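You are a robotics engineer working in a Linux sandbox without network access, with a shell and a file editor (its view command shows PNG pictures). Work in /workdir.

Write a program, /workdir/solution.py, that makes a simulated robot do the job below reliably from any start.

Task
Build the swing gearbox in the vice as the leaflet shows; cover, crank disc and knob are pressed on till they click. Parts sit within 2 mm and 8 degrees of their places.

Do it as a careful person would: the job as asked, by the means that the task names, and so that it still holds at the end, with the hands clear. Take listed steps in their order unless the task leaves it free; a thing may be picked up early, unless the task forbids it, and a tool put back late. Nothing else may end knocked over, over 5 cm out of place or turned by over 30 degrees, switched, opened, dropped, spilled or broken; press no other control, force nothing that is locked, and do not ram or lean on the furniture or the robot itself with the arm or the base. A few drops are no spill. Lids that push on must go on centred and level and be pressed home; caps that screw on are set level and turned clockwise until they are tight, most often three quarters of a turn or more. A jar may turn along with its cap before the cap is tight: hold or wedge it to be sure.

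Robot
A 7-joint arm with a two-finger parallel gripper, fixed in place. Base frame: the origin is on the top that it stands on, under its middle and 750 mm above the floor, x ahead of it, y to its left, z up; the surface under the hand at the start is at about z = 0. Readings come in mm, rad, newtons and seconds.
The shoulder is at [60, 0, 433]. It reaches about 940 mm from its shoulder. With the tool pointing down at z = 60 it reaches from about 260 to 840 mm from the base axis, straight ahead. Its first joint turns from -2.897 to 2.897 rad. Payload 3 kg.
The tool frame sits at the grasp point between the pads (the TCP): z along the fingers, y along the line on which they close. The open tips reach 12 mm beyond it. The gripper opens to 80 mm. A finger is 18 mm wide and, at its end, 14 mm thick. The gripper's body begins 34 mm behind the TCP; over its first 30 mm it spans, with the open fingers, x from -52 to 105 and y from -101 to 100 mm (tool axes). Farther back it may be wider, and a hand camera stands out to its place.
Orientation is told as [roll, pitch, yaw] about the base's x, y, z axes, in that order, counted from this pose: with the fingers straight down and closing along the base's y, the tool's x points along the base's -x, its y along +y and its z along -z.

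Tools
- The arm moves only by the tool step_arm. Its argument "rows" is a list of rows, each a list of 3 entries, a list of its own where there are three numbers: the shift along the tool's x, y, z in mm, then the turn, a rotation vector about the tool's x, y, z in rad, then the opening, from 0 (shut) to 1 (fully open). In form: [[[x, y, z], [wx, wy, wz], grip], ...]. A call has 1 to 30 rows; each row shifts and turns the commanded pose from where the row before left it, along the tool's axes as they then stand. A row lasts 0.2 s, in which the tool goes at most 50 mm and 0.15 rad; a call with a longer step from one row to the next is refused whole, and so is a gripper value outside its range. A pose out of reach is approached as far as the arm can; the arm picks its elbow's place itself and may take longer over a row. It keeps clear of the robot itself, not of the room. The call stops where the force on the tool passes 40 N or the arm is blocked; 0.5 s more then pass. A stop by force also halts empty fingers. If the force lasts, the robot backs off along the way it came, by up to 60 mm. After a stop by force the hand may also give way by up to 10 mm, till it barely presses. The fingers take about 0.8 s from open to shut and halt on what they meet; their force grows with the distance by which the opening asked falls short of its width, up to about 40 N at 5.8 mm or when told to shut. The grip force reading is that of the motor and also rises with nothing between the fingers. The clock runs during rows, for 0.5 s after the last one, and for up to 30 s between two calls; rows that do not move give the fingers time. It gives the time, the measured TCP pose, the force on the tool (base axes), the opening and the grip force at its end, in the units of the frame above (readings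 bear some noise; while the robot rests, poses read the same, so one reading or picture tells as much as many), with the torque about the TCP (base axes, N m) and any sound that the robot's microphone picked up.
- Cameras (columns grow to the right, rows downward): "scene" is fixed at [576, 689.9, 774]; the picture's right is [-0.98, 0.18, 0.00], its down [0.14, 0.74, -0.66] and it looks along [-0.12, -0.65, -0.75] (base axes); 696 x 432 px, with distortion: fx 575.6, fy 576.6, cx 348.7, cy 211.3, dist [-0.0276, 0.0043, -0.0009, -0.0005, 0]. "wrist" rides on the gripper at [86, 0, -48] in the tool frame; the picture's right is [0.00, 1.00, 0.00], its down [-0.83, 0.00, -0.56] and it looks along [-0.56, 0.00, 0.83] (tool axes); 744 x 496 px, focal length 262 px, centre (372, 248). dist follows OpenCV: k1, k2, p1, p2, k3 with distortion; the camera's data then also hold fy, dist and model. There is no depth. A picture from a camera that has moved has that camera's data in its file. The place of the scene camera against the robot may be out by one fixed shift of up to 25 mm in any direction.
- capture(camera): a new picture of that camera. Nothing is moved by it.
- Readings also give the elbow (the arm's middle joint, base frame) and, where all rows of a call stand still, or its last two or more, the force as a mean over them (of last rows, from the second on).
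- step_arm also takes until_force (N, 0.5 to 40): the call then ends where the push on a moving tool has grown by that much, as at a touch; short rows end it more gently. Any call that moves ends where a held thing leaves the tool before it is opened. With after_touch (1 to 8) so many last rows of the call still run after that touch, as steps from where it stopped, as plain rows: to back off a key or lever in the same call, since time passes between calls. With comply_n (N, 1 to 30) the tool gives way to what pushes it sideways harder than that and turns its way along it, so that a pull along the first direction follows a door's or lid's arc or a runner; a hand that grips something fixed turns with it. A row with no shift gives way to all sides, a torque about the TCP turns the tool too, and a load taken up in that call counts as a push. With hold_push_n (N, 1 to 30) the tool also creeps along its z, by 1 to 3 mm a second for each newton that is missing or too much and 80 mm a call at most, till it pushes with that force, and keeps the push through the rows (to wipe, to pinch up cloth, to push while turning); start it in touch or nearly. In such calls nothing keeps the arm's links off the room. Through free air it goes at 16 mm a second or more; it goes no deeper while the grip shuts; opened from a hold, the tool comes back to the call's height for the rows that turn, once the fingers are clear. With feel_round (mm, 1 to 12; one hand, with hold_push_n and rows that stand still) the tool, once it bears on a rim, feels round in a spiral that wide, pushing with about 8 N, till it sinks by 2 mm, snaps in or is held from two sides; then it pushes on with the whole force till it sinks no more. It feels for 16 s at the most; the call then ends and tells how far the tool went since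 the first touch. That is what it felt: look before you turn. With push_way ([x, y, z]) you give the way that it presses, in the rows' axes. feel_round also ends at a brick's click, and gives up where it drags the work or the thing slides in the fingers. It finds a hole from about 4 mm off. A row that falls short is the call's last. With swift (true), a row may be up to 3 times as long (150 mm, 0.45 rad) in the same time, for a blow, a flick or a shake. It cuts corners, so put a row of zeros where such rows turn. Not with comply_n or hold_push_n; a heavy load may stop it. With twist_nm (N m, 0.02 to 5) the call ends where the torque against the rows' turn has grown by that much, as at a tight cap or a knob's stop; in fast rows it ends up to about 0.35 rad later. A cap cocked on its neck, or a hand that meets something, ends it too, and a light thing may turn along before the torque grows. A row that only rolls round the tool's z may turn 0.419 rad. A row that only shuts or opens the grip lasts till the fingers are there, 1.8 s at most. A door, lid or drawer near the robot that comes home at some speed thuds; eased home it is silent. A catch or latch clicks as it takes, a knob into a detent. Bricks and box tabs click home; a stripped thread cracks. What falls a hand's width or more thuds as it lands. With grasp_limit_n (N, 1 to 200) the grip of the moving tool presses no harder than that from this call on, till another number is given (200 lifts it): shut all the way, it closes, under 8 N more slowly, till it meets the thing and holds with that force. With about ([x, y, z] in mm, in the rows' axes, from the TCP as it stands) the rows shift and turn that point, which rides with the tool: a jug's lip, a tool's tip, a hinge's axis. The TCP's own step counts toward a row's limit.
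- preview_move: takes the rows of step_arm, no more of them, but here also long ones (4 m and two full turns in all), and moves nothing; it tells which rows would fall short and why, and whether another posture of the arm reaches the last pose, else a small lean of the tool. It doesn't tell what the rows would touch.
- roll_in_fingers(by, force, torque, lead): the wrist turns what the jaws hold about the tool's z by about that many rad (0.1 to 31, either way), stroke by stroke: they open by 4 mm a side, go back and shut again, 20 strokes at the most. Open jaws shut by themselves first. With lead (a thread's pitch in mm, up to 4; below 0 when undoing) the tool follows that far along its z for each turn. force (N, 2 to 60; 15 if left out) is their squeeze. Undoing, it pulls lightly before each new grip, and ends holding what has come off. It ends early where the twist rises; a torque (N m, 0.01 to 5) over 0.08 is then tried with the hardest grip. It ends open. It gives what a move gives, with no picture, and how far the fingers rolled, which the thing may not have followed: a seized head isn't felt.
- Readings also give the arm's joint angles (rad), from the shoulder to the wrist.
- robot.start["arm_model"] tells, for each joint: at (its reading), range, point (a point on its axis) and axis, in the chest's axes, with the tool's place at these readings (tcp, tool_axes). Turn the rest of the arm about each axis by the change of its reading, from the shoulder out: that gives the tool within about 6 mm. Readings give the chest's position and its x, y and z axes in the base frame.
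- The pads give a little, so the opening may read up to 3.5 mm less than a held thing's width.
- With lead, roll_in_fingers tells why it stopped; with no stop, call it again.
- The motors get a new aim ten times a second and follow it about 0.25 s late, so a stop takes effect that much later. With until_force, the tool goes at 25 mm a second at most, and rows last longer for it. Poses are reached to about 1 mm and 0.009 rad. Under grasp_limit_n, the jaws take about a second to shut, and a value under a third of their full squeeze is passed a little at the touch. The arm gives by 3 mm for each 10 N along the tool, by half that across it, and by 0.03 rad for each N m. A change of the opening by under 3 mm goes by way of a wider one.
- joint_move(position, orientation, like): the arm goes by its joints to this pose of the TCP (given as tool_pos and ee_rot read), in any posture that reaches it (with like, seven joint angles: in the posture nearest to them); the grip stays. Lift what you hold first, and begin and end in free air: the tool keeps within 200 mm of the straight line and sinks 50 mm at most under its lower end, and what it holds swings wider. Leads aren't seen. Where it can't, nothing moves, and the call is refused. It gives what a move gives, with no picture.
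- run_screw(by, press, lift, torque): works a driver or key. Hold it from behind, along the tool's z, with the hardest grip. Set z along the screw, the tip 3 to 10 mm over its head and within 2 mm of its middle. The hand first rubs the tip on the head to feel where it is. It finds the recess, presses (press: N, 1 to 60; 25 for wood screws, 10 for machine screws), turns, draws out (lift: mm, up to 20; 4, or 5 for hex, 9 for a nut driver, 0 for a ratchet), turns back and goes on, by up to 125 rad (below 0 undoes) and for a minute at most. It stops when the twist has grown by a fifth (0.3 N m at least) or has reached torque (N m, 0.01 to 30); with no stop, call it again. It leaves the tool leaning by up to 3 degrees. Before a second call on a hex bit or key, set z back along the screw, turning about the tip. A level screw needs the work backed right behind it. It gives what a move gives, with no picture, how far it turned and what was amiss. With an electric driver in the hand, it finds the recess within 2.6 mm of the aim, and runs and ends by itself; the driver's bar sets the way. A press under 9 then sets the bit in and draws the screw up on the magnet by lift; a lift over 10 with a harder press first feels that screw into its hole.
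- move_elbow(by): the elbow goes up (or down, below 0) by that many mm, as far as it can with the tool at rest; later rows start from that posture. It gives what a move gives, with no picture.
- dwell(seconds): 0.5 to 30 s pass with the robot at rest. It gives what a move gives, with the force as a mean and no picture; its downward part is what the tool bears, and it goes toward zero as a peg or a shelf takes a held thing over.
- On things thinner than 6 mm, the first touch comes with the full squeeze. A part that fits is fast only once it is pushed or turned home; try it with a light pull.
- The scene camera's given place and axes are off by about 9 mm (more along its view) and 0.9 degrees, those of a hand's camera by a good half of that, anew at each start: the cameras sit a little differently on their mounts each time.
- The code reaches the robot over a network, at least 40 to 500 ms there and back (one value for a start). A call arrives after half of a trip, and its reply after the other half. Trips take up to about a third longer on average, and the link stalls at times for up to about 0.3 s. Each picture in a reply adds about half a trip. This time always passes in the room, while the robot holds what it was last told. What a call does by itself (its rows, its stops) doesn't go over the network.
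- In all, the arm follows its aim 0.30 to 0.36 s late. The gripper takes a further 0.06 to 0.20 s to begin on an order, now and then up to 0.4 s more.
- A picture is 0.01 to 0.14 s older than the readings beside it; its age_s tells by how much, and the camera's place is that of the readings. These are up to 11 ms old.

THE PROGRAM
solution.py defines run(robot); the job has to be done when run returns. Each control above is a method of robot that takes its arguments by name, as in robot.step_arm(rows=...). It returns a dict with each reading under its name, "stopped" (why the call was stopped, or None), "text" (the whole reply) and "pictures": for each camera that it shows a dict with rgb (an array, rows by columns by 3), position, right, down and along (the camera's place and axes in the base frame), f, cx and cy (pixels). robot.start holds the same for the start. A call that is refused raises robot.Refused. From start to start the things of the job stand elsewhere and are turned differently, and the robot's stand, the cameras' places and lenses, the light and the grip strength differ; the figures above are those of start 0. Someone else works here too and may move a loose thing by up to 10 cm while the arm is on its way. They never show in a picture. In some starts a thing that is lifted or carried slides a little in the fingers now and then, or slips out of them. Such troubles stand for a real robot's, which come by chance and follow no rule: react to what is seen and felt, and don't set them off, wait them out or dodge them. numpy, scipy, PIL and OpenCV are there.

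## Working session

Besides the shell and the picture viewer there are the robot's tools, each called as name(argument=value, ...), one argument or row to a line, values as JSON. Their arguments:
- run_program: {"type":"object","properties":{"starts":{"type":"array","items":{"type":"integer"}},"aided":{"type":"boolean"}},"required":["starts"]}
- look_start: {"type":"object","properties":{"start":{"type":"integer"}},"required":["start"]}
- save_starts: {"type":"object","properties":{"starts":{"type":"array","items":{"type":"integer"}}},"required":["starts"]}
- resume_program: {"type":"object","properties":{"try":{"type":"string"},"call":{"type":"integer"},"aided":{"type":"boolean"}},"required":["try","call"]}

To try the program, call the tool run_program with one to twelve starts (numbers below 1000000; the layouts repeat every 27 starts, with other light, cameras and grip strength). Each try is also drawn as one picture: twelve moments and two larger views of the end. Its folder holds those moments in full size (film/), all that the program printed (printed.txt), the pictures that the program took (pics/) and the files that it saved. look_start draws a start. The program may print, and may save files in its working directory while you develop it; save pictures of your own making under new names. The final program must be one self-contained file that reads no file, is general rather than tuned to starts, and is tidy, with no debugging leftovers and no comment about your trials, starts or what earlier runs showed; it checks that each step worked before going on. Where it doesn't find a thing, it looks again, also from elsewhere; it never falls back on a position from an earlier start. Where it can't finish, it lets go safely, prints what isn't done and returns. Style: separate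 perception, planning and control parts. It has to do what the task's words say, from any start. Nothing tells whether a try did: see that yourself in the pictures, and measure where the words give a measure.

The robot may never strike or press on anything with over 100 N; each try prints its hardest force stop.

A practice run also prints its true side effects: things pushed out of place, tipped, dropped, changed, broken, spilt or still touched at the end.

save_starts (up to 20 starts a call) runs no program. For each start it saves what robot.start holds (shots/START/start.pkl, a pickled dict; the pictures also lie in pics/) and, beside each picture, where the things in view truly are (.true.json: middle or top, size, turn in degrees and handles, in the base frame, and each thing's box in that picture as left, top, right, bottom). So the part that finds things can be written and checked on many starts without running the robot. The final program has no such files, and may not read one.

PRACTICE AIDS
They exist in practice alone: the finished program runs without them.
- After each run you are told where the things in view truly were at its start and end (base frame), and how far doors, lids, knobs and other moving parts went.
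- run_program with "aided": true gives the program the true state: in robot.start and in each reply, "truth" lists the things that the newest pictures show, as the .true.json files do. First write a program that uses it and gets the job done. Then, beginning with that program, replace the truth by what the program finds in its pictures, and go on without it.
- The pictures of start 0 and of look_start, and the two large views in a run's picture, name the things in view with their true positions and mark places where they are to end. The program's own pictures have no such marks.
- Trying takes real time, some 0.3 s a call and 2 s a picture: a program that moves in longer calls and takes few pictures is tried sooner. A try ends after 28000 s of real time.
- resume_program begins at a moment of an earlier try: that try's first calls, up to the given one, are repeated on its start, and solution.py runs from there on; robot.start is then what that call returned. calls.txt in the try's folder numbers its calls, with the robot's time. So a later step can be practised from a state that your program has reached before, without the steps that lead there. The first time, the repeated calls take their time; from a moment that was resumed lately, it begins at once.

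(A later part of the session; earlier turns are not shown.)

```bash
cd /workdir && cat src/50_job.py
```

```text
# ======================================================================================
# The job
# ======================================================================================

TRIES = 8           # setbacks with one part before the job is given up
EMPTY = 0.8         # fingers shut farther than this hold nothing
SEARCH = [(0, 0)] + [(radius * np.cos(angle), radius * np.sin(angle))
                     for radius, count in ((2, 6), (4, 10))
                     for angle in np.linspace(0, 2 * np.pi, count, endpoint=False)]


class Job:
    """Fits the parts in turn. A step that fails raises Setback, and its part is tried anew."""

    def __init__(self, robot):
        self.arm = Arm(robot)
        self.kinematics = Kinematics(robot.start)
        self.router = self.place = None
        self.part = self.held = None        # what is in the hand, and its pose in the tool's frame
        self.taken_at = None                # the tool's pose when it was taken

    # ---- Getting about and looking ----

    def go(self, poses, scene=None):
        """Goes by a free way to the first of some poses, in a posture that suits them all."""
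        load = carry(self.held, self.part.shape.points) if self.part else np.zeros((0, 3))
        scene = scene or self.place.scene()
        for stop in self.router.route(self.arm.joints, poses, self.arm.opening, load, scene):
            self.swing_to(*stop)

    def swing_to(self, pose, joints):
        """Goes by the joints; in two halves if the way is long or the robot refuses it whole."""
        length = abs(joints - self.arm.joints).max()
        if length < 2.2:
            try:
                return self.arm.jump(pose, joints)
            except Refusal:
                if length < 0.3:
                    return self.arm.slide(pose)
        halfway = (joints + self.arm.joints) / 2
        self.swing_to(self.kinematics.forward(halfway)[0], halfway)
        self.swing_to(pose, joints)

    def open_to(self, opening):
        """Moves the empty fingers, after lifting them over anything that is in their way."""
        arm, scene = self.arm, self.place.scene()
        sweep = np.linspace(arm.opening, min(opening, FULL_OPENING), 5)
        if np.ptp(sweep) > 1 and min(hand_room(arm.tool, each, scene) for each in sweep) < 6:
            self.rise()
        arm.set_opening(opening)

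    def rise(self):
        higher, scene = shift(z=APPROACH) @ self.arm.tool, self.place.scene()
        if self.router.keeps_posture(self.arm.joints, higher, scene):
            self.draw_out(higher)
        elif self.router.strain([higher], scene) < np.inf:
            self.go([higher])
        else:
            self.park()

    def park(self):
        self.go([parking_pose(self.router, self.place.tray, self.arm.tool, self.place.scene())])

    def look(self):
        return self.place.corrected(self.arm.view('wrist'))

    def look_at(self, point, count, part):
        """Views of a point of a part from several sides."""
        self.open_to(FULL_OPENING)
        views = []
        for _ in range(count):
            eyes = [view.eye for view in views]
            pose = viewing_pose(self.router, point, self.arm.tool, eyes, self.place.scene(),
                                self.place.scene(part))
            if pose is not None:
                self.go([pose])
                views.append(self.look())
        return views

    def survey(self, tray, scene, spread):
        views = []
        for pose in survey_poses(self.router, tray, scene, spread):
            self.go([pose], scene)
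            views.append(self.arm.view('wrist'))
        return views

    def resurvey(self, spread):
        place = self.place
        self.open_to(FULL_OPENING)
        return [place.corrected(view) for view in self.survey(place.tray, place.scene(), spread)]

    def get_bearings(self):
        """Finds the tray, surveys the table, calibrates the camera and takes stock of the parts."""
        self.arm.set_opening(FULL_OPENING)
        views = [self.arm.view('scene')]
        for swing in (0, 60, -120):
            if swing:
                self.arm.slide(self.arm.aim @ turn(z=swing))
            views.append(self.arm.view('wrist'))
            if (pose := find_tray(views)) is not None:
                break
        else:
            raise Setback('the tray is not seen')
        way = (pose @ shift(*HUB) - self.arm.tool)[:2, 3]
        way *= 120 / max(norm(way), 120)
        self.arm.slide(shift(*way, 200 - self.arm.tool[2, 3]) @ self.arm.tool)
        views.append(self.arm.view('wrist'))
        for spread in (0, -0.3, 0.3):
            if (better := find_tray(views[-5:])) is not None:
                pose = better
            tray = Body(TRAY, pose)
            self.router = Router(self.kinematics, tray)
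            views = self.survey(tray, cautious_scene(tray), spread)
            try:
                self.place = Workplace(views)
                break
            except Setback as setback:
                print(f'Looking again: {setback}.')
        else:
            raise Setback('the camera could not be calibrated on the tray')
        self.router = Router(self.kinematics, self.place.tray)
        self.place.take_stock(PARTS, [self.place.corrected(view) for view in views])

    def leads(self, part):
        """Points at which a part may be: where it last was, on its trail, where surveys put it."""
        place = self.place
        trail = iter(place.trails.get(part, ()))
        for spread in (0, 0.35, -0.35, None):
            if part in place.poses:
                yield carry(place.poses[part], part.shape.middle)
            yield from itertools.islice(trail, 1)
            if spread is not None:
                place.take_stock([part], self.resurvey(spread))

    def locate(self, part):
        """Measures a part from close by, after a search if it isn't where it was."""
        for point in self.leads(part):
            for _ in range(3):
                found = self.place.pin_down(part, self.look_at(point, 3, part), point)
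                if found is None:
                    break
                if norm(found - point) < 25:
                    self.place.doubtful.discard(part)
                    return
                point = found
        raise Setback('it is nowhere to be seen')

    def inspect(self, part):
        """Tells whether a part is seen on its seat."""
        place = self.place
        top = carry(place.seat(part), (0, 0, part.shape.high[2]))
        for count in (2, 4):
            views = self.look_at(top, count, part)
            place.follow_vice(views)
            if place.sees_seated(part, views):
                return True
        return False

    def review(self, part):
        """Finds the vice anew, and checks the step before this part, unless the part may hide it."""
        place = self.place
        place.find_vice(self.resurvey(0))
        away = part in place.poses and norm((place.poses[part] - place.vice.pose)[:2, 3]) > 40
        if place.fitted and away and not self.inspect(place.fitted[-1]):
            place.take_back()

    # ---- Taking a part ----

    def plan_grasp(self, part):
        place = self.place
        pose, scene = place.poses[part], place.scene(part)
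        grasp = (fitting_grasp(part, pose, place.vice, self.router, scene)
                 or turning_grasp(part, pose, place.vice, self.router, scene)
                 or freeing_grasp(part, pose, self.router, scene))
        place.doubtful.add(part)
        if grasp: note('grasp', part.name, grasp.for_fitting, tilt_of(place.poses[part]), tilt_of(grasp.tool), grasp.width)
        return grasp

    def shove(self, part):
        """Shoves a part that the fingers cannot get round into the open."""
        arm, place = self.arm, self.place
        stroke = shoving_stroke(part, place.poses[part], self.router, place.scene(part))
        if stroke is None:
            raise Setback('the fingers cannot get at it')
        _, start, _, end, away = stroke
        note('SHOVE', part.name, start, end)
        self.open_to(0)
        self.go(stroke)
        if arm.slide(shift(z=3) @ start, touch=4):
            raise Setback('the fingers met something on the way to it')
        arm.settle(start)
        arm.slide(end, step=3, touch=3)
        place.poses[part] = end @ inv(start) @ place.poses[part]
        self.draw_out(away @ inv(end) @ arm.aim)

    def approach(self, part, grasp):
        """Brings the open fingers before a part, and checks that a loose one is still there."""
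        place, body = self.place, Body(part.shape, self.place.poses[part])
        self.open_to(grasp.opening)
        self.go(way_in(grasp.tool))
        if not (place.is_on_seat(part, body.pose)
                or is_still_there(body, self.look(), place.scene(part))):
            raise Setback('it is no longer where it was')

    def grip(self, part, grasp):
        arm = self.arm
        if arm.slide(grasp.tool @ shift(z=-3), touch=5):
            raise Setback('the fingers met something on the way to it')
        arm.settle(grasp.tool)
        self.held = inv(arm.tool) @ grasp.part_pose
        self.held[1, 3] = (inv(grasp.tool) @ grasp.part_pose)[1, 3]
        arm.set_opening(0, part.squeeze)
        if not -3.5 < arm.opening - grasp.width < 1.5:
            arm.set_opening(max(grasp.opening, arm.opening + 5))
            raise Setback('the fingers did not close on it as expected')
        self.part, self.taken_at = part, arm.tool
        del self.place.poses[part]

    def draw_out(self, pose):
        """Draws the hand straight out; if something holds it back, the fingers leave that."""
        arm, start = self.arm, self.arm.tool
        if arm.slide(pose, touch=8) or norm(arm.force) > 8:
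            arm.slide(start, step=5)
            if self.part:
                self.let_go(5)
            else:
                arm.set_opening(arm.opening - 4)
            raise Setback('something holds the hand back')

    def lift(self):
        self.draw_out(shift(z=APPROACH) @ self.arm.aim)
        if self.arm.opening < EMPTY:
            raise Setback('it slipped out of the fingers')

    def retreat(self):
        self.draw_out(self.arm.aim @ shift(z=-APPROACH))

    def let_go(self, by):
        arm, width, pose = self.arm, self.arm.opening, self.arm.tool @ self.held
        if not arm.set_opening(width + by) and arm.opening > width - 1.5:
            raise Setback('the fingers cannot open')
        self.place.poses[self.part] = pose
        self.part = None

    def set_down(self):
        """Leaves the held part on the table, as nearly upright as it can be."""
        place, part = self.place, self.part
        tool = free_spot(part, self.held, place.tray, self.router, place.scene())
        self.go(way_in(tool)[::-1])
        if self.arm.slide(shift(z=8) @ tool, touch=4):
            place.obstacles.append(Body(LUMP, shift(*tool[:2, 3])))
            raise Setback('something is in the way of setting it down')
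        self.arm.slide(tool, step=3, touch=3)
        self.let_go(9)
        place.poses[part] = at_rest(Body(part.shape, place.poses[part]), place.tray.pose[2, 3])
        self.retreat()

    def stand_up(self, part):
        """Sets the held part down. If it is then on its side, it is caught before it rolls off."""
        place = self.place
        self.lift()
        self.set_down()
        how = part, place.poses[part], place.vice, self.router, place.scene(part)
        if tilt_of(place.poses[part]) > 45 and (grasp := turning_grasp(*how, level=True)):
            self.open_to(grasp.width + 40)
            self.go(way_in(grasp.tool))
            self.grip(part, grasp)
            self.lift()
            self.set_down()

    def fetch(self, part):
        """Ends with a part in the grasp for fitting, after standing it upright if need be."""
        for _ in range(6):
            if grasp := self.plan_grasp(part):
                self.router.tried.append(grasp.tool)
                self.approach(part, grasp)
                self.grip(part, grasp)
                if grasp.for_fitting:
                    return
                self.stand_up(part)
            else:
                self.shove(part)
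            self.locate(part)
        raise Setback('it does not come to stand upright')

    # ---- Fitting a part ----

    def tool_at(self, height, offset):
        """The tool's pose that has the held part at a height, and that far off its seat's axis."""
        return fitting_pose(self.part, self.place.vice, height, offset) @ inv(self.held)

    def held_at(self):
        """The height of the held part in the vice's frame, and its offset from its seat's axis."""
        foot = (inv(self.place.vice.pose) @ self.arm.tool @ self.held)[:3, 3]
        return foot[2], foot[:2] - self.part.seat[:2]

    def bring(self, part):
        """Carries the held part over its seat, and checks the vice and the hold from there."""
        place = self.place
        self.lift()
        self.go([self.tool_at(height, (0, 0)) for height in (part.hover, part.lowest)])
        view = self.look()
        body = Body(part.shape, view.tool @ self.held)
        if not place.sees_vice(view, [body]):
            raise Setback('the vice is no longer where it was')
        place.follow_vice([view], [body])
        sag = sag_of(body, view, place.scene(), part.shape.high[2] - part.tips)
        self.held = inv(view.tool) @ shift(z=-sag) @ body.pose

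    def thread(self, entry):
        """Feels the held part onto the top of a pin or shaft at this height."""
        arm, below = self.arm, entry - 3
        if arm.slide(self.tool_at(entry + 5, (0, 0)), touch=6):
            raise Setback('it met something above its place')
        for offset in SEARCH:
            arm.settle(self.tool_at(entry + 2, offset))
            for _ in range(2):
                arm.jump(self.tool_at(below, offset))
                height, offset = self.held_at()
                note('thread', height - below, offset, arm.force)
                if height < below + 1.2:
                    return
            arm.jump(self.tool_at(entry + 2, offset))
        raise Setback('it does not slip on')

    def lower(self, part):
        """Takes a threaded part down as far as the hand can follow it."""
        _, offset = self.held_at()
        if part.lean:
            self.arm.settle(self.tool_at(part.let_go, offset - (0.8, 0)))
        elif part.let_go:
            self.arm.slide(self.tool_at(part.let_go, offset / 2), touch=6)
        else:
            self.arm.slide(self.tool_at(part.seat[2] - 6, offset), step=2, touch=5)
        note('seat', self.held_at()[0] - part.lowest, self.held_at()[1])
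        if self.held_at()[0] > part.lowest + 5:
            raise Setback('it does not go down')

    def press(self, part):
        """Presses a threaded part down till it clicks."""
        _, offset = self.held_at()
        for force in (12, 25):
            self.arm.slide(self.tool_at(part.seat[2] - force / 2, offset), step=2, touch=force)
            note('seat', self.held_at()[0] - part.lowest, self.held_at()[1])
            if self.arm.heard('snap'):
                return
            if self.held_at()[0] < part.seat[2] - 3:
                raise Setback('it went down past its place')
        if not self.arm.is_held_down():
            raise Setback('it does not click')

    def fit(self, part):
        arm, place = self.arm, self.place
        if part in place.doubtful:
            self.locate(part)
        if part.clicks or not place.is_on_seat(part, place.poses[part]):
            self.fetch(part)
            height, offset = self.held_at()
            if norm(offset) > 5 or height > part.entries[-1] - 2:
                self.bring(part)
                for entry in part.entries:
                    self.thread(entry)
            (self.press if part.clicks else self.lower)(part)
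            self.let_go(4.5 if part.lean else 7)
            if part.lean:
                arm.jump(nudged(arm.aim, place.vice.pose, (-2, 0, 3, 0, 0, 0)))
            place.poses[part] = place.seat(part)
            self.retreat()
            if not self.inspect(part):
                raise Setback('it is not seen in its place')
        place.fitted.append(part)

    # ---- The whole ----

    def clear_hand(self):
        """Gets the hand free and empty."""
        arm, place = self.arm, self.place
        if arm.tool[2, 3] < CRUISE - 20:
            self.rise()
        if self.part and arm.opening < EMPTY:
            place.lose(self.part, self.taken_at, arm.tool)
            self.part = None
        if self.part:
            self.set_down()

    def build(self):
        self.get_bearings()
        place, setbacks, troubled = self.place, Counter(), False
        while len(place.fitted) < len(PARTS):
            part = PARTS[len(place.fitted)]
            try:
                if troubled:
                    self.clear_hand()
                    self.review(part)
                    troubled = False
                else:
                    self.fit(part)
            except Setback as setback:
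                note('SETBACK', part.name, setback)
                print(f'{part.name}: {setback}.')
                if isinstance(setback, Pop):
                    place.unclick()
                setbacks[part] += 1
                if setbacks[part] == TRIES:
                    raise
                troubled = True

    def withdraw(self):
        """Leaves the hand empty and well above the work."""
        arm = self.arm
        try:
            self.clear_hand()
        except Setback:
            if self.part:
                arm.slide(shift(z=-arm.tool[2, 3]) @ arm.tool, touch=3)
                self.let_go(9)
            self.retreat()
        self.park()


def run(robot):
    job = Job(robot)
    for step in (job.build, job.withdraw):
        try:
            step()
        except Setback as setback:
            print(f'Giving up: {setback}.')
        if not job.place:
            break
    missing = [part.name for part in PARTS[len(job.place.fitted) if job.place else 0:]]
    print(f'Not fitted: {", ".join(missing)}.' if missing else 'The gearbox is built.')
```

```bash
cd /workdir && awk 'length>100{print FILENAME":"FNR": "$0}' solution.py; cat src/25_parts.py src/27_workplace.py
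```

```text
solution.py:1797:         """Finds the vice anew, and checks the step before this part, unless the part may hide it."""
# ---- The parts, from colours ---------------------------------------------------------

PLAUSIBLE = -2.7    # the least credit for a loose part that is seen where it is expected


def colour_cast(views, tray):
    """What the light and the camera add to the logarithm of red, green and blue."""
    floor = carry(tray.pose, np.mgrid[-200:201:10, -80:81:10, 8:9].T[0])
    tones = np.vstack([sample(view.tones, view.project(floor))[
        sample(view.clear, view.project(floor)) > 0] for view in views])
    redness, blueness, brightness = np.median(tones, axis=0) - FLOOR_TONES
    return np.array([redness, 0, blueness]) + brightness


class Contrast:
    """A view set against the known scene: how well each pixel suits a material instead."""

    def __init__(self, view, scene, for_large=False):
        self.view = view
        height, width = view.clear.shape
        rays = view.rays(np.mgrid[0.5:width:2, 0.5:height:2].T.reshape(-1, 2))
        self.depth, self.expected = (layer.reshape(height // 2, -1).repeat(2, 0).repeat(2, 1)
                                     for layer in render(scene, view.eye, rays))
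        self.valid = view.clear * (self.expected > 0)
        self.usual = self._densities((view.clear > 0) & ~self._foreign(for_large))

    def expects(self, *colours):
        """Tells for each pixel whether the scene has one of these colours there."""
        return np.isin(np.array(PALETTE), colours)[self.expected]

    def _foreign(self, for_large):
        """The pixels that must not pass for usual, however large a part looms in them."""
        redness, blueness, brightness = cv2.split(self.view.tones)
        vivid = (redness > 0.5) | (blueness < -0.55)
        greyish = (abs(redness + 0.02) < 0.09) & (brightness > 3.6) & for_large
        return vivid & ~self.expects(*VIVID) | greyish & self.expects('green', 'blue')

    def _densities(self, counted):
        """How common each pixel's tones are among the counted pixels of its expected colour."""
        size, low = np.float32([0.03, 0.03, 0.15]), np.float32([-0.7, -1.1, 2])
        extent = (len(PALETTE), 64, 64, 32)
        bins = cv2.split(np.int32((self.view.tones - low) / size))
        bins = np.ravel_multi_index((self.expected, *bins), extent, mode='clip')
        tables = np.float32(np.bincount(bins[counted], minlength=np.prod(extent)))
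        for counts in tables.reshape(extent)[1:]:
            if counts.any():
                counts[:] = gaussian_filter(counts, 0.7) / counts.sum() / size.prod()
        return tables[bins]

    def gain(self, colour, pixels):
        """The logarithm of the odds that these pixels show a material and not the scene."""
        if colour not in MATERIALS:
            return np.zeros(pixels.shape[:-1])
        shaded, lit = np.float32(MATERIALS[colour])
        tones, span = sample(self.view.tones, pixels), lit[2] - shaded[2]
        look = shaded + np.clip((tones[..., 2:] - shaded[2]) / span, 0, 1) * (lit - shaded)
        error, variance = (tones - look[..., :3]) ** 2, look[..., 3] ** 2
        misfit = (error[..., 0] + error[..., 1]) / variance + error[..., 2] / 0.2 ** 2
        density = np.exp(-misfit / 2) / (2 * np.pi * variance * (span + 0.5))
        usual = sample(self.usual, pixels)
        mirrored = 0.6 * usual if colour == 'polished' else 0
        return np.log((density + mirrored + 1) / (usual + 1)) * sample(self.valid, pixels)


def likely_spots(part, contrasts, scene, frame, reach, count=4):
    """The points within `reach` of a frame's origin at which a part most likely has its middle."""
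    cell, shape = 3, part.core
    grid = carry(frame, np.mgrid[-reach[0]:reach[0]:cell, -reach[1]:reach[1]:cell, 4:90:8].T)
    room = distance_to(scene, grid, shape.radius + 7)
    may_rest = (room > min(3.4, shape.halves.min()) - 0.5) & (room < shape.radius + 6)
    scores = np.where(may_rest, 0, -np.inf)
    for contrast in contrasts:
        height, width = contrast.depth.shape
        gains = np.float32(contrast.gain(shape.solids[0].colour, np.mgrid[:width, :height].T))
        gains = gains.clip(-1) * cv2.erode(np.uint8(~contrast.expects('paper')), np.ones((25, 25)))
        for score, layer in zip(scores, grid):
            pixels = contrast.view.project(layer)
            in_front = norm(layer - contrast.view.eye, axis=-1) < sample(contrast.depth, pixels)
            score += gaussian_filter(sample(gains, pixels) * in_front, shape.high[1] / cell / 2)
    spots = []
    for _ in range(count):
        spots.append(grid.reshape(-1, 3)[scores.argmax()])
        scores[norm(grid - spots[-1], axis=-1) < 15 + shape.radius] = -np.inf
    return spots


class Evidence:
    """What the views show round a point, ready to score poses of a shape there."""

    def __init__(self, shape, contrasts, centre, slack=8.0):
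        self.shape, self.bundles = shape, []
        reach, spacing = shape.radius + slack, np.sqrt(shape.radius * shape.high[1]) / 8
        disc = np.mgrid[-reach:reach:spacing, -reach:reach:spacing].T.reshape(-1, 2)
        disc = disc[norm(disc, axis=1) <= reach]
        for contrast in contrasts:
            eye = contrast.view.eye
            points = centre + disc @ np.linalg.svd([centre - eye])[2][1:]
            pixels = contrast.view.project(points[None])
            if sample(contrast.valid, pixels).any():
                gains = np.vstack([contrast.gain(colour, pixels) for colour in PALETTE])
                rays = (points - eye) / norm(points - eye, axis=1, keepdims=True)
                self.bundles.append((eye, rays, sample(contrast.depth, pixels) + 1, gains))

    def gains(self, poses):
        """For each pose, what each line of sight gains if the shape is there."""
        gains = [np.zeros((len(poses), 1))]
        for eye, rays, limit, table in self.bundles:
            depth, colour = self.shape.render(*rays_in(poses, eye, rays))
            gains.append(table[colour, np.arange(len(rays))] * (depth < limit))
        return np.hstack(gains)

    def scores(self, poses):
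        """About 1 for the true pose, less for others and for any that sinks into the table."""
        sunk = -np.min(poses[:, 2, :3] @ self.shape.points.T + poses[:, 2, 3:], axis=1)
        return self.gains(poses).sum(1) / (250 * len(self.bundles) + 1) - 0.03 * (sunk - 1).clip(0)

    def climb(self, pose, steps=(4, 2)):
        """The score and the pose at the end of a walk uphill, in steps of these sizes."""
        middle = shift(*self.shape.middle)
        for step in steps:
            sizes = np.diag([step] * 3 + [np.degrees(1.5 * step / self.shape.radius)] * 3)
            moves = np.array([nudged(np.eye(4), middle, m) for m in ([0] * 6, *sizes, *-sizes)])
            for _ in range(8):
                scores = self.scores(pose @ moves)
                pose = pose @ moves[scores.argmax()]
                if not scores.argmax():
                    break
        return scores.max(), pose


def credit(body, contrasts, share):
    """Above zero if the colours, and this share of its outline, speak for a body being there."""
    gains = Evidence(body.shape, contrasts, body.middle, 0).gains(body.pose[None])
    return gains.sum() / (np.count_nonzero(gains) + 5) + 6 * (share - 0.55)


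def refined(part, pose, contrasts, scene, shifts=(2, 2, 2), tilt=0):
    """The credit and the exact pose of a part that is about so much shift and tilt from a pose."""
    views, body = [contrast.view for contrast in contrasts], Body(part.shape, pose)
    slack = (*shifts, tilt, tilt, 10 * part.keyed)
    [body], [share], _ = fit_edges(views, [body], scene, slack, (4, 3, 2, 1.5), axes=pose)
    return credit(body, contrasts, share), body.pose


def is_still_there(body, view, scene):
    """Tells whether one view shows a body where it should be, as far as one view can."""
    in_picture = sample(view.clear, view.project(body.points[None]))[0]
    if np.mean(in_picture * in_sight(body.points, view.eye, scene)) < 0.3:
        return True
    across = np.eye(4)
    across[:3, :3] = Rotation.align_vectors([body.middle - view.eye], [(0, 0, 1)])[0].as_matrix()
    slack = (2, 2, 0, 0, 0, 0)
    [found], [share], _ = fit_edges([view], [body], scene, slack, (4, 3, 2), axes=across)
    note('pregrasp', credit(found, [Contrast(view, scene)], share), norm(found.middle - body.middle))
    return (norm(found.middle - body.middle) < 2
            and credit(found, [Contrast(view, scene)], share) > PLAUSIBLE)


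def sag_of(body, view, scene, most):
    """How far a held body plainly hangs under the pose that it should have."""
    contrasts, found = [Contrast(view, scene)], []
    for guess in np.arange(0, most - 1, 2):
        lower = body.at(shift(z=-guess) @ body.pose)
        [lower], [share], _ = fit_edges([view], [lower], scene, (0, 0, 2, 0, 0, 0), (3, 2, 1.5))
        sag, belief = (body.pose - lower.pose)[2, 3], credit(lower, contrasts, share)
        found.append((belief, sag) if sag > 1.5 else (belief + 0.8, 0.0))
    if max((b-0.8*(s==0),s) for b,s in found)[1]: note('SAG', np.round(found, 1).tolist())
    return max(found)[1]


def stood_up(part, pose, scene):
    """The pose made level and set on what is under it; None if it is far from that."""
    eye = pose[:3, 3] + (0, 0, 400)
    rim = part.shape.solids[0].rims[0]
    rays = carry(pose, np.vstack([rim, 0.8 * rim, 0.6 * rim, 0.4 * rim])) - eye
    gaps = pose[2, 3] - (eye[2] + rays[:, 2] * render(scene, eye, rays)[0])
    gap = gaps[abs(gaps).argmin()]
    if tilt_of(pose) > 20 or abs(gap) > 2.5:
        return None
    return shift(*pose[:3, 3]) @ shift(z=-gap) @ turn(z=yaw_of(pose))


def likely_poses(part, contrasts, spots, count=6):
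    """Some unlike poses of a part round these spots that suit the colours best."""
    def alike(first, second):
        spin_matters = part.flat_sided or part.keyed and tilt_of(first) < 20
        turned = abs(first - second)[:3, 0 if spin_matters else 2:3].max()
        return turned < 0.4 and abs(first - second).max() < 6

    spins = range(0, 360, 60 if part.keyed else 360)
    turns = [turn(y=tilt) @ turn(z=spin) for tilt in (0, 180) for spin in spins]
    turns += [turn(z=way) @ turn(y=tilt) @ turn(z=spin) for way in range(0, 360, 60)
              for tilt in (45, 90, 135) for spin in spins[::3]]
    slack = 8 + norm(part.shape.middle - part.core.middle)
    guesses, poses = [], []
    for centre in spots:
        evidence = Evidence(part.shape, contrasts, centre, slack)
        own = [evidence.climb(shift(*centre) @ t @ shift(*-part.core.middle)) for t in turns]
        second_best = sorted(score for score, _ in own)[-2]
        guesses += [(score, score >= max(second_best, 0), pose) for score, pose in own]
    for _, leads_its_spot, pose in sorted(guesses, key=lambda guess: -guess[0]):
        if part.reversible and tilt_of(pose) > 90:
            pose = pose @ shift(z=part.shape.high[2]) @ turn(x=180)
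        if (len(poses) < count or leads_its_spot) and not any(alike(pose, old) for old in poses):
            poses.append(pose)
    return poses


def fits_near(part, guess, contrasts, scene):
    """The credits and poses that suit a guess: as it leans, and standing level where it can."""
    leaning = refined(part, guess, contrasts, scene, tilt=8)
    level = stood_up(part, leaning[1], scene)
    if level is None:
        return [leaning]
    standing = refined(part, level, contrasts, scene, (2, 2, 0))
    return [standing] if tilt_of(leaning[1]) < 3 else [leaning, standing]


def find_part(part, views, scene, frame, reach, earlier=()):
    """The pose of a part within `reach` of a frame's origin; None if the views don't show it.

    Where the colours tell too little, its outline may still bear out an `earlier` pose.
    """
    contrasts = [Contrast(view, scene, for_large=part.shape.radius > 20) for view in views]
    spots = likely_spots(part, contrasts, scene, frame, reach)
    fits = [fit for guess in (*likely_poses(part, contrasts, spots), *earlier)
            for fit in fits_near(part, guess, contrasts, scene)]
    options = []
    for belief, pose in fits:
        body = Body(part.shape, pose)
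        [score] = Evidence(part.shape, contrasts, body.middle).scores(pose[None])
        overlap = -distance_to(scene, body.points, 20).min()
        note('cand', score, belief, overlap, pose)
        belief += (tilt_of(pose) < 0.1) - 0.5 * max(0, overlap - 1, -overlap - 8)
        borne_out = any(abs(body.points - body.at(old).points).max() < 2 for old in earlier)
        if (score > 0.05 or borne_out) and belief > -0.5:
            options.append((4 * score + belief - norm((pose - frame)[:2, 3]) / 200, pose))
    return max(options, key=lambda option: option[0], default=(0, None))[1]


# ---- What is known -------------------------------------------------------------------

class Workplace:
    """The fixed things, the camera's calibration, and the parts' poses where they are known."""

    def __init__(self, views):
        rough = find_tray(views)
        if rough is None:
            raise Setback('the tray is not seen')
        self.tray, self.vice, self.mount = calibrate(views, rough)
        self.cast = colour_cast([view.corrected(self.mount, 0) for view in views], self.tray)
        self.obstacles = find_obstacles([self.corrected(view) for view in views], self.tray)
        self.poses = {}             # where the parts that are not fitted were last
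        self.doubtful = set()       # those of them that need a closer look
        self.trails = {}            # points under the way of a part that was lost from the hand
        self.fitted = []

    def corrected(self, view):
        return view.corrected(self.mount, self.cast)

    def scene(self, *without):
        poses = {**self.poses, **{part: self.seat(part) for part in self.fitted}}
        parts = [Body(part.shape, pose) for part, pose in poses.items() if part not in without]
        return [*parts, self.vice, self.tray, *self.obstacles]

    def seat(self, part):
        return self.vice.pose @ shift(*part.seat)

    def rack(self, part):
        return self.tray.pose @ shift(*part.rack)

    def sees_vice(self, view, hiders=()):
        """Tells whether a view is blue where the vice's base and jaws should be."""
        pixels = np.mgrid[:view.clear.shape[1]:6, :view.clear.shape[0]:6].T
        _, colours = render([*hiders, *self.scene()], view.eye, view.rays(pixels.reshape(-1, 2)))
        expected = (colours == PALETTE.index('blue')) & (sample(view.clear, pixels).ravel() > 0)
        blue = sample(view.tones, pixels)[..., 1].ravel() > VICE_BLUENESS
        note('blue', np.sum(blue & expected) / (expected.sum() + 1), expected.sum())
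        return np.sum(blue & expected) >= 0.5 * expected.sum() - 10

    def find_vice(self, views):
        """Looks for the vice all over the tray."""
        table = TableMap(views, self.tray.pose @ shift(z=30), (260, 160))
        stencil = [((-60, 60), (-36, 36), 1), ((-36, 36), (-25, 25), 0)]
        blue = table.share(table.blueness > VICE_BLUENESS)
        _, pose = table.best_match(blue, stencil, range(-42, 43, 6))
        pose[2, 3] = self.vice.pose[2, 3]
        [rough], _, _ = fit_edges(views, [Body(vice_with(self.fitted), pose)], [],
                                  (8, 8, 0, 0, 0, 4), (8, 5, 3))
        note('rough vice', (inv(self.vice.pose) @ pose)[:2, 3], (inv(self.vice.pose) @ rough.pose)[:2, 3])
        self.follow_vice(views, guesses=[rough.pose])

    def follow_vice(self, views, hiders=(), guesses=()):
        """Follows small shifts of the vice, which stands loose on the tray."""
        shape, fits = vice_with(self.fitted), []
        scene = [body for body in (*hiders, *self.scene(*self.fitted)) if body is not self.vice]
        for pose, x, y in itertools.product((self.vice.pose, *guesses), (0, -3, 3), (0, -3, 3)):
            [found], [share], _ = fit_edges(views, [Body(shape, pose @ shift(x, y))], scene,
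                                            (3, 3, 0, 0, 0, 2), (3, 2, 1.5))
            fits.append((share if fits else share + 0.08, self.vice.at(found.pose)))
        share, found = max(fits, key=lambda fit: fit[0])
        moved = norm(found.points - self.vice.points, axis=1).mean()
        note('vice', share, (inv(self.vice.pose) @ found.pose)[:3, 3], moved)
        if share > 0.55 and moved > 1 / np.sqrt(len(views)):
            self.vice = found

    def is_on_seat(self, part, pose):
        """Tells whether a pose is on the part's pin or shaft, all the way down, and square."""
        error = inv(self.seat(part)) @ pose
        note('on seat', part.name, error[:3, 3], yaw_of(error) * part.keyed, tilt_of(error))
        angle = max(tilt_of(error), part.keyed * abs(yaw_of(error)))
        return abs(error[:3, 3]).max() < 3.5 and error[2, 3] < 2 and angle < 6

    def sees_seated(self, part, views):
        scene = self.scene(part)
        contrasts = [Contrast(view, scene) for view in views]
        belief, pose = refined(part, self.seat(part), contrasts, scene)
        note('inspect', belief)
        return belief > part.least_credit and self.is_on_seat(part, pose)

    def take_back(self):
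        """Counts the last fitted part as not fitted."""
        part = self.fitted.pop()
        self.poses[part] = self.seat(part)
        self.doubtful.add(part)

    def unclick(self):
        """Counts the parts that were pressed on as lying loose on their seats."""
        while self.fitted and self.fitted[-1].clicks:
            self.take_back()
        self.doubtful -= set(filter(self.awaits_press, PARTS))

    def awaits_press(self, part):
        return part.clicks and part in self.poses and self.is_on_seat(part, self.poses[part])

    def lose(self, part, taken_at, missed_at):
        """Notes that a part left the hand somewhere between two poses of the tool."""
        self.poses[part] = shift(*missed_at[:2, 3], TRAY_FLOOR)
        self.trails[part] = [np.r_[pose[:2, 3], 20]
                             for pose in ((taken_at + missed_at) / 2, taken_at, missed_at)]

    def pin_down(self, part, views, point):
        """Looks for a part in close views of a point; gives its middle, or None."""
        earlier = [self.poses[part]] if part in self.poses else []
        pose = find_part(part, views, self.scene(part), shift(*point[:2]), (130, 130), earlier)
        if pose is not None:
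            self.poses[part] = pose
        elif not (self.awaits_press(part) and self.sees_seated(part, views)):
            return None
        return carry(self.poses[part], part.shape.middle)

    def take_stock(self, parts, views):
        """Looks for these parts on their pegs, and for the rest of them all over the table."""
        for part in parts:
            self.poses.pop(part, None)
            self.doubtful.add(part)
        scene = self.scene()
        contrasts = [Contrast(view, scene) for view in views]
        for part in parts:
            belief, pose = refined(part, self.rack(part), contrasts, scene, (2, 2, 0))
            if belief > 0:
                self.poses[part] = pose
                self.doubtful.discard(part)
        for part in sorted(set(parts) - set(self.poses), key=lambda part: -part.shape.radius):
            pose = find_part(part, views, self.scene(), self.tray.pose @ shift(y=-30), (380, 315))
            if pose is not None:
                self.poses[part] = pose
```

```bash
cd /workdir && cat src/00_geometry.py src/10_models.py
```

```text
"""Builds the swing gearbox in the vice, part by part, as the leaflet shows.

The file has six sections: geometry, models, perception, planning, control and the job.
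Lengths are in mm and angles in degrees, except joint angles (rad).
A pose is a 4 x 4 matrix, in the robot's base frame unless said otherwise.
"""
import itertools
from collections import Counter
from dataclasses import dataclass, replace
from functools import cached_property, reduce

import cv2
import numpy as np
from numpy.linalg import inv, norm
from scipy.ndimage import gaussian_filter
from scipy.optimize import least_squares
from scipy.spatial.transform import Rotation


class Setback(Exception):
    """A step did not work; the message says what was seen or felt."""


class Refusal(Setback):
    """The robot refused an order, and nothing moved."""


class Pop(Setback):
    """A part that was pressed on was heard to come loose."""


# ======================================================================================
# Geometry
# ======================================================================================

def shift(x=0.0, y=0.0, z=0.0):
    pose = np.eye(4)
    pose[:3, 3] = x, y, z
    return pose


def turn(x=0.0, y=0.0, z=0.0):
    """The pose that turns by this rotation vector."""
    pose = np.eye(4)
    pose[:3, :3] = cv2.Rodrigues(np.radians([x, y, z], dtype=float))[0]
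    return pose


def carry(pose, points):
    return np.asarray(points) @ pose[:3, :3].T + pose[:3, 3]


def nudged(pose, frame, motion):
    """The pose after three shifts and three turns along and about the axes of a frame."""
    return frame @ shift(*motion[:3]) @ turn(*motion[3:]) @ inv(frame) @ pose


def rotation_between(first, second):
    """The rotation vector (rad) from one pose to another, in the axes of the first."""
    return Rotation.from_matrix(first[:3, :3].T @ second[:3, :3]).as_rotvec()


def tilt_of(pose):
    return np.degrees(np.arccos(np.clip(pose[2, 2], -1, 1)))


def yaw_of(pose):
    return np.degrees(np.arctan2(-pose[0, 1], pose[1, 1]))


def wrapped(angle):
    return (angle + 180) % 360 - 180


@dataclass(frozen=True)
class Prism:
    """An upright prism with rounded corners; boxes and cylinders are special cases."""
    centre: tuple
    half: tuple
    corner: float
    colour: str
    foot_scale: float = 1.0

    @cached_property
    def rims(self):
        """Points round the bottom rim, those round the top rim, and the outward normals."""
        straight = np.array(self.half[:2]) - self.corner
        spacing = max(1.5, max(self.half[:2]) / 20)
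        points, normals = [], []
        for quarter, signs in enumerate([(1, 1), (-1, 1), (-1, -1), (1, -1)]):
            start, end = straight * signs, straight * (-signs[1], signs[0])
            steps = max(5, round(self.corner)) if self.corner else 0
            for angle in np.pi / 2 * (quarter + np.arange(steps) / max(steps, 1)):
                normals.append(np.array([np.cos(angle), np.sin(angle)]))
                points.append(start + self.corner * normals[-1])
            angle = np.pi / 2 * (quarter + 1)
            for point in np.linspace(start, end, int(np.ceil(norm(end - start) / spacing)), False):
                normals.append(np.array([np.cos(angle), np.sin(angle)]))
                points.append(point + self.corner * normals[-1])
        points, normals = (np.pad(rows, ((0, 0), (0, 1))) for rows in (points, normals))
        rise = np.array([0, 0, self.half[2]])
        return self.centre + points * self.foot_scale - rise, self.centre + points + rise, normals

    def depth(self, eye, rays, shrink=0.0):
        """How far rays run till they meet the prism, or inf. The first axis holds x, y and z."""
        half = np.float32(self.half * np.array([self.foot_scale, self.foot_scale, 1]) - shrink)
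        x, y, z = (eye[i] - np.float32(self.centre[i]) for i in range(3))
        spans = [(-z / rays[2], half[2] / abs(rays[2]))]
        if self.corner == self.half[0]:
            flat = rays[0] ** 2 + rays[1] ** 2
            inside = half[0] ** 2 * flat - (x * rays[1] - y * rays[0]) ** 2
            spans.append((-(x * rays[0] + y * rays[1]) / flat,
                          np.copysign(np.sqrt(abs(inside)), inside) / flat))
        else:
            spans += [(-x / rays[0], half[0] / abs(rays[0])),
                      (-y / rays[1], half[1] / abs(rays[1]))]
        enters = reduce(np.maximum, (middle - reach for middle, reach in spans))
        leaves = reduce(np.minimum, (middle + reach for middle, reach in spans))
        return np.where((enters <= leaves) & (leaves > 0), enters, np.inf)


def box(xs, ys, zs, colour, corner=0.0):
    spans = np.array([xs, ys, zs], float)
    return Prism(tuple(spans.mean(1)), tuple(np.ptp(spans, axis=1) / 2), corner, colour)


def cylinder(radius, zs, colour, at=(0, 0), foot_scale=1.0):
    half = (radius, radius, (zs[1] - zs[0]) / 2)
    return Prism((*at, (zs[0] + zs[1]) / 2), half, radius, colour, foot_scale)


def spot(radius, z, colour, at=(0, 0)):
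    return cylinder(radius, (z, z), colour, at)


class Shape:
    """Solid prisms, and flat marks on them. Marks at z = 0 face down, the others up.

    `outlined` limits the solids whose edges are looked for in pictures to so many first ones.
    """

    def __init__(self, solids, marks=(), outlined=None):
        self.solids, self.marks, self.outlined = list(solids), list(marks), solids[:outlined]
        self.centres = np.array([solid.centre for solid in solids])
        self.halves = np.array([solid.half for solid in solids])
        self.corners = np.array([solid.corner for solid in solids])
        self.low = (self.centres - self.halves).min(0)
        self.high = (self.centres + self.halves).max(0)
        self.bounds = box(*zip(self.low, self.high), None)
        self.middle = np.average(self.centres, axis=0, weights=self.halves.prod(1))
        self.points = np.vstack([rim for solid in solids for rim in solid.rims[:2]])
        self.radius = norm(self.points - self.middle, axis=1).max()

    def distance(self, points, limit):
        """The signed distance of each point from the solids, up to a limit."""
        result = np.full(points.shape[:-1], float(limit))
        near = ((points > self.low - limit) & (points < self.high + limit)).all(-1)
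        excess = np.abs(points[near][:, None] - self.centres) - self.halves
        flat = self._beyond(excess[..., 0] + self.corners, excess[..., 1] + self.corners)
        result[near] = self._beyond(flat - self.corners, excess[..., 2]).min(1, initial=limit)
        return result

    def render(self, eye, rays):
        """How far each ray runs to the shape, and the number of the colour that it meets."""
        depth, colour = np.float32(np.inf), np.int8(0)
        for piece in self.solids + [mark for mark in self.marks if mark.colour]:
            own = piece.depth(eye, rays, 0.0 if piece.half[2] else -0.01)
            colour = np.where(own < depth, np.int8(PALETTE.index(piece.colour)), colour)
            depth = np.minimum(own, depth)
        return depth, colour

    @staticmethod
    def _beyond(a, b):
        return np.hypot(np.maximum(a, 0), np.maximum(b, 0)) + np.minimum(np.maximum(a, b), 0)


@dataclass(frozen=True, eq=False)
class Body:
    """A shape at a pose."""
    shape: Shape
    pose: np.ndarray

    @property
    def middle(self):
        return carry(self.pose, self.shape.middle)

    @property
    def points(self):
        return carry(self.pose, self.shape.points)

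    def at(self, pose):
        return Body(self.shape, pose)


def distance_to(bodies, points, limit):
    """The signed distance of each point from the nearest body, up to a limit."""
    return np.min([body.shape.distance(carry(inv(body.pose), points), limit)
                   for body in bodies], axis=0)


def rays_in(poses, eye, rays):
    """An eye and its rays in the frame of a pose, or of each of a stack of poses."""
    inverse = inv(poses).astype(np.float32)
    return (np.moveaxis(inverse[..., :3, :] @ np.float32([*eye, 1])[:, None], -2, 0),
            np.moveaxis(inverse[..., :3, :3] @ np.float32(rays).T, -2, 0) + np.float32(1e-12))


def render(bodies, eye, rays):
    """How far each ray runs to the first body, and the number of the colour that it meets."""
    depth, colour = np.full(len(rays), np.inf, np.float32), np.zeros(len(rays), np.uint8)
    for body in bodies:
        own_eye, own_rays = rays_in(body.pose, eye, rays)
        near = np.flatnonzero(body.shape.bounds.depth(own_eye, own_rays) < depth)
        own_depth, own_colour = body.shape.render(own_eye, own_rays[:, near])
        colour[near] = np.where(own_depth < depth[near], own_colour, colour[near])
        depth[near] = np.minimum(own_depth, depth[near])
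    return depth, colour


def in_sight(points, eye, bodies):
    """Tells for each point whether the line from it to the eye passes all bodies."""
    seen = np.ones(len(points), bool)
    for body in bodies:
        lines = rays_in(body.pose, eye, points - eye)
        for solid in body.shape.solids:
            seen &= solid.depth(*lines, shrink=0.2) > 1
    return seen


# ======================================================================================
# Models: the sizes of the workplace, the parts and the hand
# ======================================================================================

# How the parts' materials look in the shade and in full light: redness, blueness and
# brightness (see View.tones), and the spread of the first two.
MATERIALS = {
    'black': ((0.05, -0.15, 2.8, 0.11), (-0.02, 0.04, 4.6, 0.02)),
    'white': ((0.0, -0.15, 3.8, 0.08), (-0.01, 0.0, 5.45, 0.02)),
    'cream': ((0.06, -0.22, 4.0, 0.075), (0.01, -0.06, 5.4, 0.02)),
    'steel': ((0.03, -0.15, 4.0, 0.08), (0.0, -0.02, 5.3, 0.03)),
    'polished': ((0.03, -0.15, 4.0, 0.08), (0.0, -0.02, 5.3, 0.03)),
    'grey': ((-0.02, -0.07, 3.9, 0.04), (-0.03, 0.03, 5.1, 0.02)),
    'brass': ((0.22, -0.82, 3.3, 0.15), (0.24, -0.6, 5.3, 0.11)),
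    'red': ((0.85, -0.35, 3.0, 0.13), (0.65, -0.2, 4.7, 0.11)),
    'yellow': ((0.3, -0.85, 4.2, 0.15), (0.1, -0.45, 5.2, 0.15)),
    'hole': ((0.0, -0.05, 2.2, 0.1), (0.0, 0.0, 3.0, 0.06)),
    'hollow': ((0.0, -0.08, 3.4, 0.06), (-0.02, -0.03, 4.6, 0.03)),
}
VIVID = ('brass', 'red', 'yellow')
FLOOR_TONES = (-0.22, -0.11, 4.5)
VICE_BLUENESS = 0.1
PALETTE = (None, *MATERIALS, 'bore', 'wood', 'green', 'blue', 'paper')


def walls(outer, inner, zs, colour):
    """Four boxes that fill the space between two rectangles of these half sizes."""
    return [side for s in (1, -1) for side in (
        box((s * inner[0], s * outer[0]), (-inner[1], inner[1]), zs, colour),
        box((-inner[0], inner[0]), (s * inner[1], s * outer[1]), zs, colour))]


def peg(at, radius, height, pin_radius, pin_top):
    return [cylinder(radius, (8, height), 'wood', at),
            cylinder(pin_radius, (height, pin_top), 'wood', at)]


# The tray's frame lies on the table under its middle: x towards the vice's handle, y towards
# the leaflet. The vice has a frame of its own, which nearly matches the tray's.
TRAY_FLOOR = 8.0
TRAY_INSIDE = (214, 94)
TRAY = Shape(
    [box((-220, 220), (-100, 100), (0, TRAY_FLOOR - 0.1), 'wood'),
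     box((-214, 214), (-94, 94), (4, TRAY_FLOOR), 'green'),
     *walls((220, 100), TRAY_INSIDE, (4, 13), 'wood'),
     *peg((-115, -55), 5, 18, 2, 21), *peg((-115, 5), 7, 14, 2, 21),
     *peg((-115, 60), 6, 14, 3, 20), *peg((-175, 20), 7, 16, 2.5, 22),
     *peg((-175, -48), 10, 14, 2.5, 22), *peg((120, -50), 7, 14, 3.5, 19),
     *peg((175, -50), 6, 14, 2.5, 20),
     box((119, 129), (22, 58), (8, 16), 'wood'), box((161, 171), (22, 58), (8, 16), 'wood')],
    [box((-214, 214), (-94, 94), (12.7, 12.7), None)], outlined=0)
VICE = Shape(
    [box((-59.5, 59.5), (-35.7, 35.7), (10, 27.2), 'blue'),
     box((36, 52), (-30, 30), (28, 42), 'blue'), box((-52, -36), (-30, 30), (28, 42), 'blue'),
     box((52, 66), (-4, 4), (31, 39), 'steel'), box((66, 76), (-9, 9), (26, 44), 'steel'),
     box((-31, 7), (25, 40), (37, 55), 'grey'), box((-36, 36), (-25, 25), (28, 32), 'grey', 7),
     *walls((36, 25), (33, 22), (32, 62), 'grey'),
     cylinder(2.5, (32, 44), 'grey', (11, 0)), cylinder(2, (32, 39.5), 'grey', (-13, 0))],
    [box((-36.1, 36.1), (-25.1, 25.1), (61.7, 61.7), None, 8),
     box((-33, 33), (-22, 22), (61.7, 61.7), None, 5)], outlined=1)
ROOM = Shape([box((-900, 900), (-360, 440), (-100, 0), 'wood'),      # table
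              box((-900, 900), (440, 600), (0, 1200), None),         # wall
              box((-900, 900), (70, 440), (612, 1200), None)])       # shelves
STAND = Shape([cylinder(125, (0, 66), None), box((-205, 155), (-130, 235), (66, 104), None),
               cylinder(100, (104, 330), None)])                     # in the base frame
LEAFLET = Shape([box((-225, 225), (0, 300), (-30, 0), 'paper')])
LUMP = Shape([cylinder(25, (0, 25), None)])                          # a thing that was only felt
LEAFLET_SLOPE = 62
HEAP_HEIGHT = 60


@dataclass(frozen=True, eq=False)
class Part:
    """A part. Its frame is at the middle of its foot, with z along its bore."""
    name: str
    shape: Shape
    rack: tuple            # its place on the tray's pegs
    seat: tuple            # its place in the finished gearbox, in the vice's frame
    entries: tuple         # heights in the vice's frame at which it meets its pins or shafts
    width: float           # its width between the fingers that fit it
    tips: float            # height of the fingertips over its foot for fitting it
    let_go: float = None   # height at which it is left to slide home, if the hand can't follow
    clicks: bool = False
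    keyed: bool = False    # its turn about z matters
    flat_sided: bool = False
    reversible: bool = False
    lean: float = 0.0      # lean of the hand that keeps a finger off the housing's wall
    squeeze: float = 40.0
    least_credit: float = -2.1      # for being seen on its seat; the empty seat earns less

    @property
    def hover(self):
        """The height in the vice's frame at which it is brought over its seat."""
        return max(self.entries[0] + 12, 74)

    @property
    def lowest(self):
        """The height in the vice's frame down to which the hand takes it."""
        return self.let_go or self.seat[2]

    @cached_property
    def core(self):
        """The solids that are of its main material."""
        solids = self.shape.solids
        return Shape([solid for solid in solids if solid.colour == solids[0].colour])


WASHER = Part(
    'thrust washer',
    Shape([cylinder(7.7, (0, 3), 'brass')], [spot(3.6, 0, 'bore'), spot(3.6, 3, 'bore')]),
    rack=(-115, -55, 18), seat=(11, 0, 32), entries=(44.5,), width=16, tips=0,
    let_go=42.4, reversible=True, lean=5)
GEAR = Part(
    'crank gear',
    Shape([cylinder(18.2, (0, 6), 'cream'), cylinder(6.4, (6, 26.5), 'cream'),
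           cylinder(4, (26.5, 39.6), 'steel')], [spot(2.9, 0, 'bore')]),
    rack=(-175, -48, 14), seat=(11, 0, 35), entries=(44.5,), width=8, tips=28.5)
SHAFT = Part(
    'clutch shaft',
    Shape([cylinder(5.8, (0, 10), 'black'), cylinder(3, (10, 54.6), 'polished')]),
    rack=(-115, 5, 14), seat=(-13, 0, 32), entries=(39.5,), width=6, tips=40, least_credit=-0.8)
WHEEL = Part(
    'worm wheel',
    Shape([cylinder(15.3, (0, 8), 'red')], [spot(3.2, 0, 'bore'), spot(3.2, 8, 'bore')]),
    rack=(-175, 20, 16), seat=(-13, 0, 42), entries=(88,), width=30, tips=1,
    let_go=63.5, reversible=True)
SPRING = Part(
    'clutch spring',
    Shape([cylinder(5.3, (0, 10.7), 'steel')], [spot(3.9, 0, 'hollow'), spot(3.9, 10.7, 'hollow')]),
    rack=(-115, 60, 14), seat=(-13, 0, 50), entries=(88,), width=11.5, tips=3,
    let_go=61.5, reversible=True, squeeze=20)
COVER = Part(
    'gearbox cover',
    Shape([box((-36, 36), (-25, 25), (0, 5), 'grey', 8),
           box((-20, 20), (22, 25), (5, 9), 'grey'), box((-20, 20), (-25, -22), (5, 9), 'grey')],
          [spot(3.7, 5, 'bore', (-13, 0)), spot(4.9, 5, 'bore', (11, 0)),
           spot(3, 5, 'yellow', (-27, 0))]),
    rack=(145, 40, 16), seat=(0, 0, 62), entries=(88, 76), width=50, tips=1,
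    clicks=True, keyed=True, flat_sided=True)
DISC = Part(
    'crank disc',
    Shape([cylinder(10.8, (0, 10.5), 'black'), cylinder(1.75, (10.5, 15.8), 'steel', (7.6, 0))],
          [spot(4.3, 0, 'hole')]),
    rack=(120, -50, 14), seat=(11, 0, 68), entries=(76,), width=22, tips=4.8,
    clicks=True, keyed=True)
KNOB = Part(
    'pull knob',
    Shape([cylinder(6.4, (0, 9), 'white'), cylinder(8.5, (9, 12), 'white', foot_scale=0.77),
           cylinder(8.5, (12, 19.8), 'white')], [spot(4, 0, 'hollow')]),
    rack=(175, -50, 14), seat=(-13, 0, 79), entries=(88,), width=17, tips=8,
    clicks=True)
PARTS = (WASHER, GEAR, SHAFT, WHEEL, SPRING, COVER, DISC, KNOB)     # in the leaflet's order


def vice_with(parts):
    """One shape for the vice with these parts on their seats."""
    def seated(pieces, part):
        return [replace(piece, centre=tuple(np.add(piece.centre, part.seat))) for piece in pieces]

    solids = [solid for part in parts for solid in seated(part.shape.solids, part)]
    marks = seated(COVER.shape.marks, COVER) if COVER in parts else VICE.marks
    return Shape(solids + VICE.solids, marks, len(solids) + len(VICE.outlined))


# The hand, in the tool's frame, as stacks of cross-sections: (z, x from, x to, y from, y to).
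# A finger's y counts from its pad.
FULL_OPENING = 80.0
TIP = 12.3
FINGER = ((TIP, -5.5, 5.5, 0, 14.2), (11.1, -7.9, 7.9, 0, 14.2), (8.5, -9, 9, 0, 14.3),
          (-5.4, -9, 9, 0, 14.8), (-5.5, -9, 9, 7, 14.8), (-22, -10, 10, 14, 25),
          (-36, -10.5, 10.5, 0, 27))
HAND = (((-34, -19, 19, -101, 101), (-120, -28, 28, -104, 104), (-155, -34, 34, -108, 108)),
        ((-59, -53, -28, -50, 50), (-100, -53, -28, -50, 50)),
        ((-62, 98, 104, -16, 16), (-77, 75, 111, -16, 16), (-86, 70, 116, -16, 16),
         (-102, 30, 95, -16, 16)))
FINGERS_DOWN = turn(y=180)


def hand_sections(opening):
    """The corners of the cross-sections of both fingers, then those of the rest of the hand."""
    def corners(stack):
        return np.array([[(x0, y0, z), (x1, y0, z), (x1, y1, z), (x0, y1, z)]
                         for z, x0, x1, y0, y1 in stack], float)
    finger = corners(FINGER) + (0, opening / 2, 0)
    return [finger, finger * (1, -1, 1)] + [corners(stack) for stack in HAND]


def tool_turn(yaw, pitch=0.0):
    """A tool's turn. Yaw is where its camera faces; pitch swings the fingers that way."""
    return turn(z=yaw) @ turn(y=-pitch) @ FINGERS_DOWN
```

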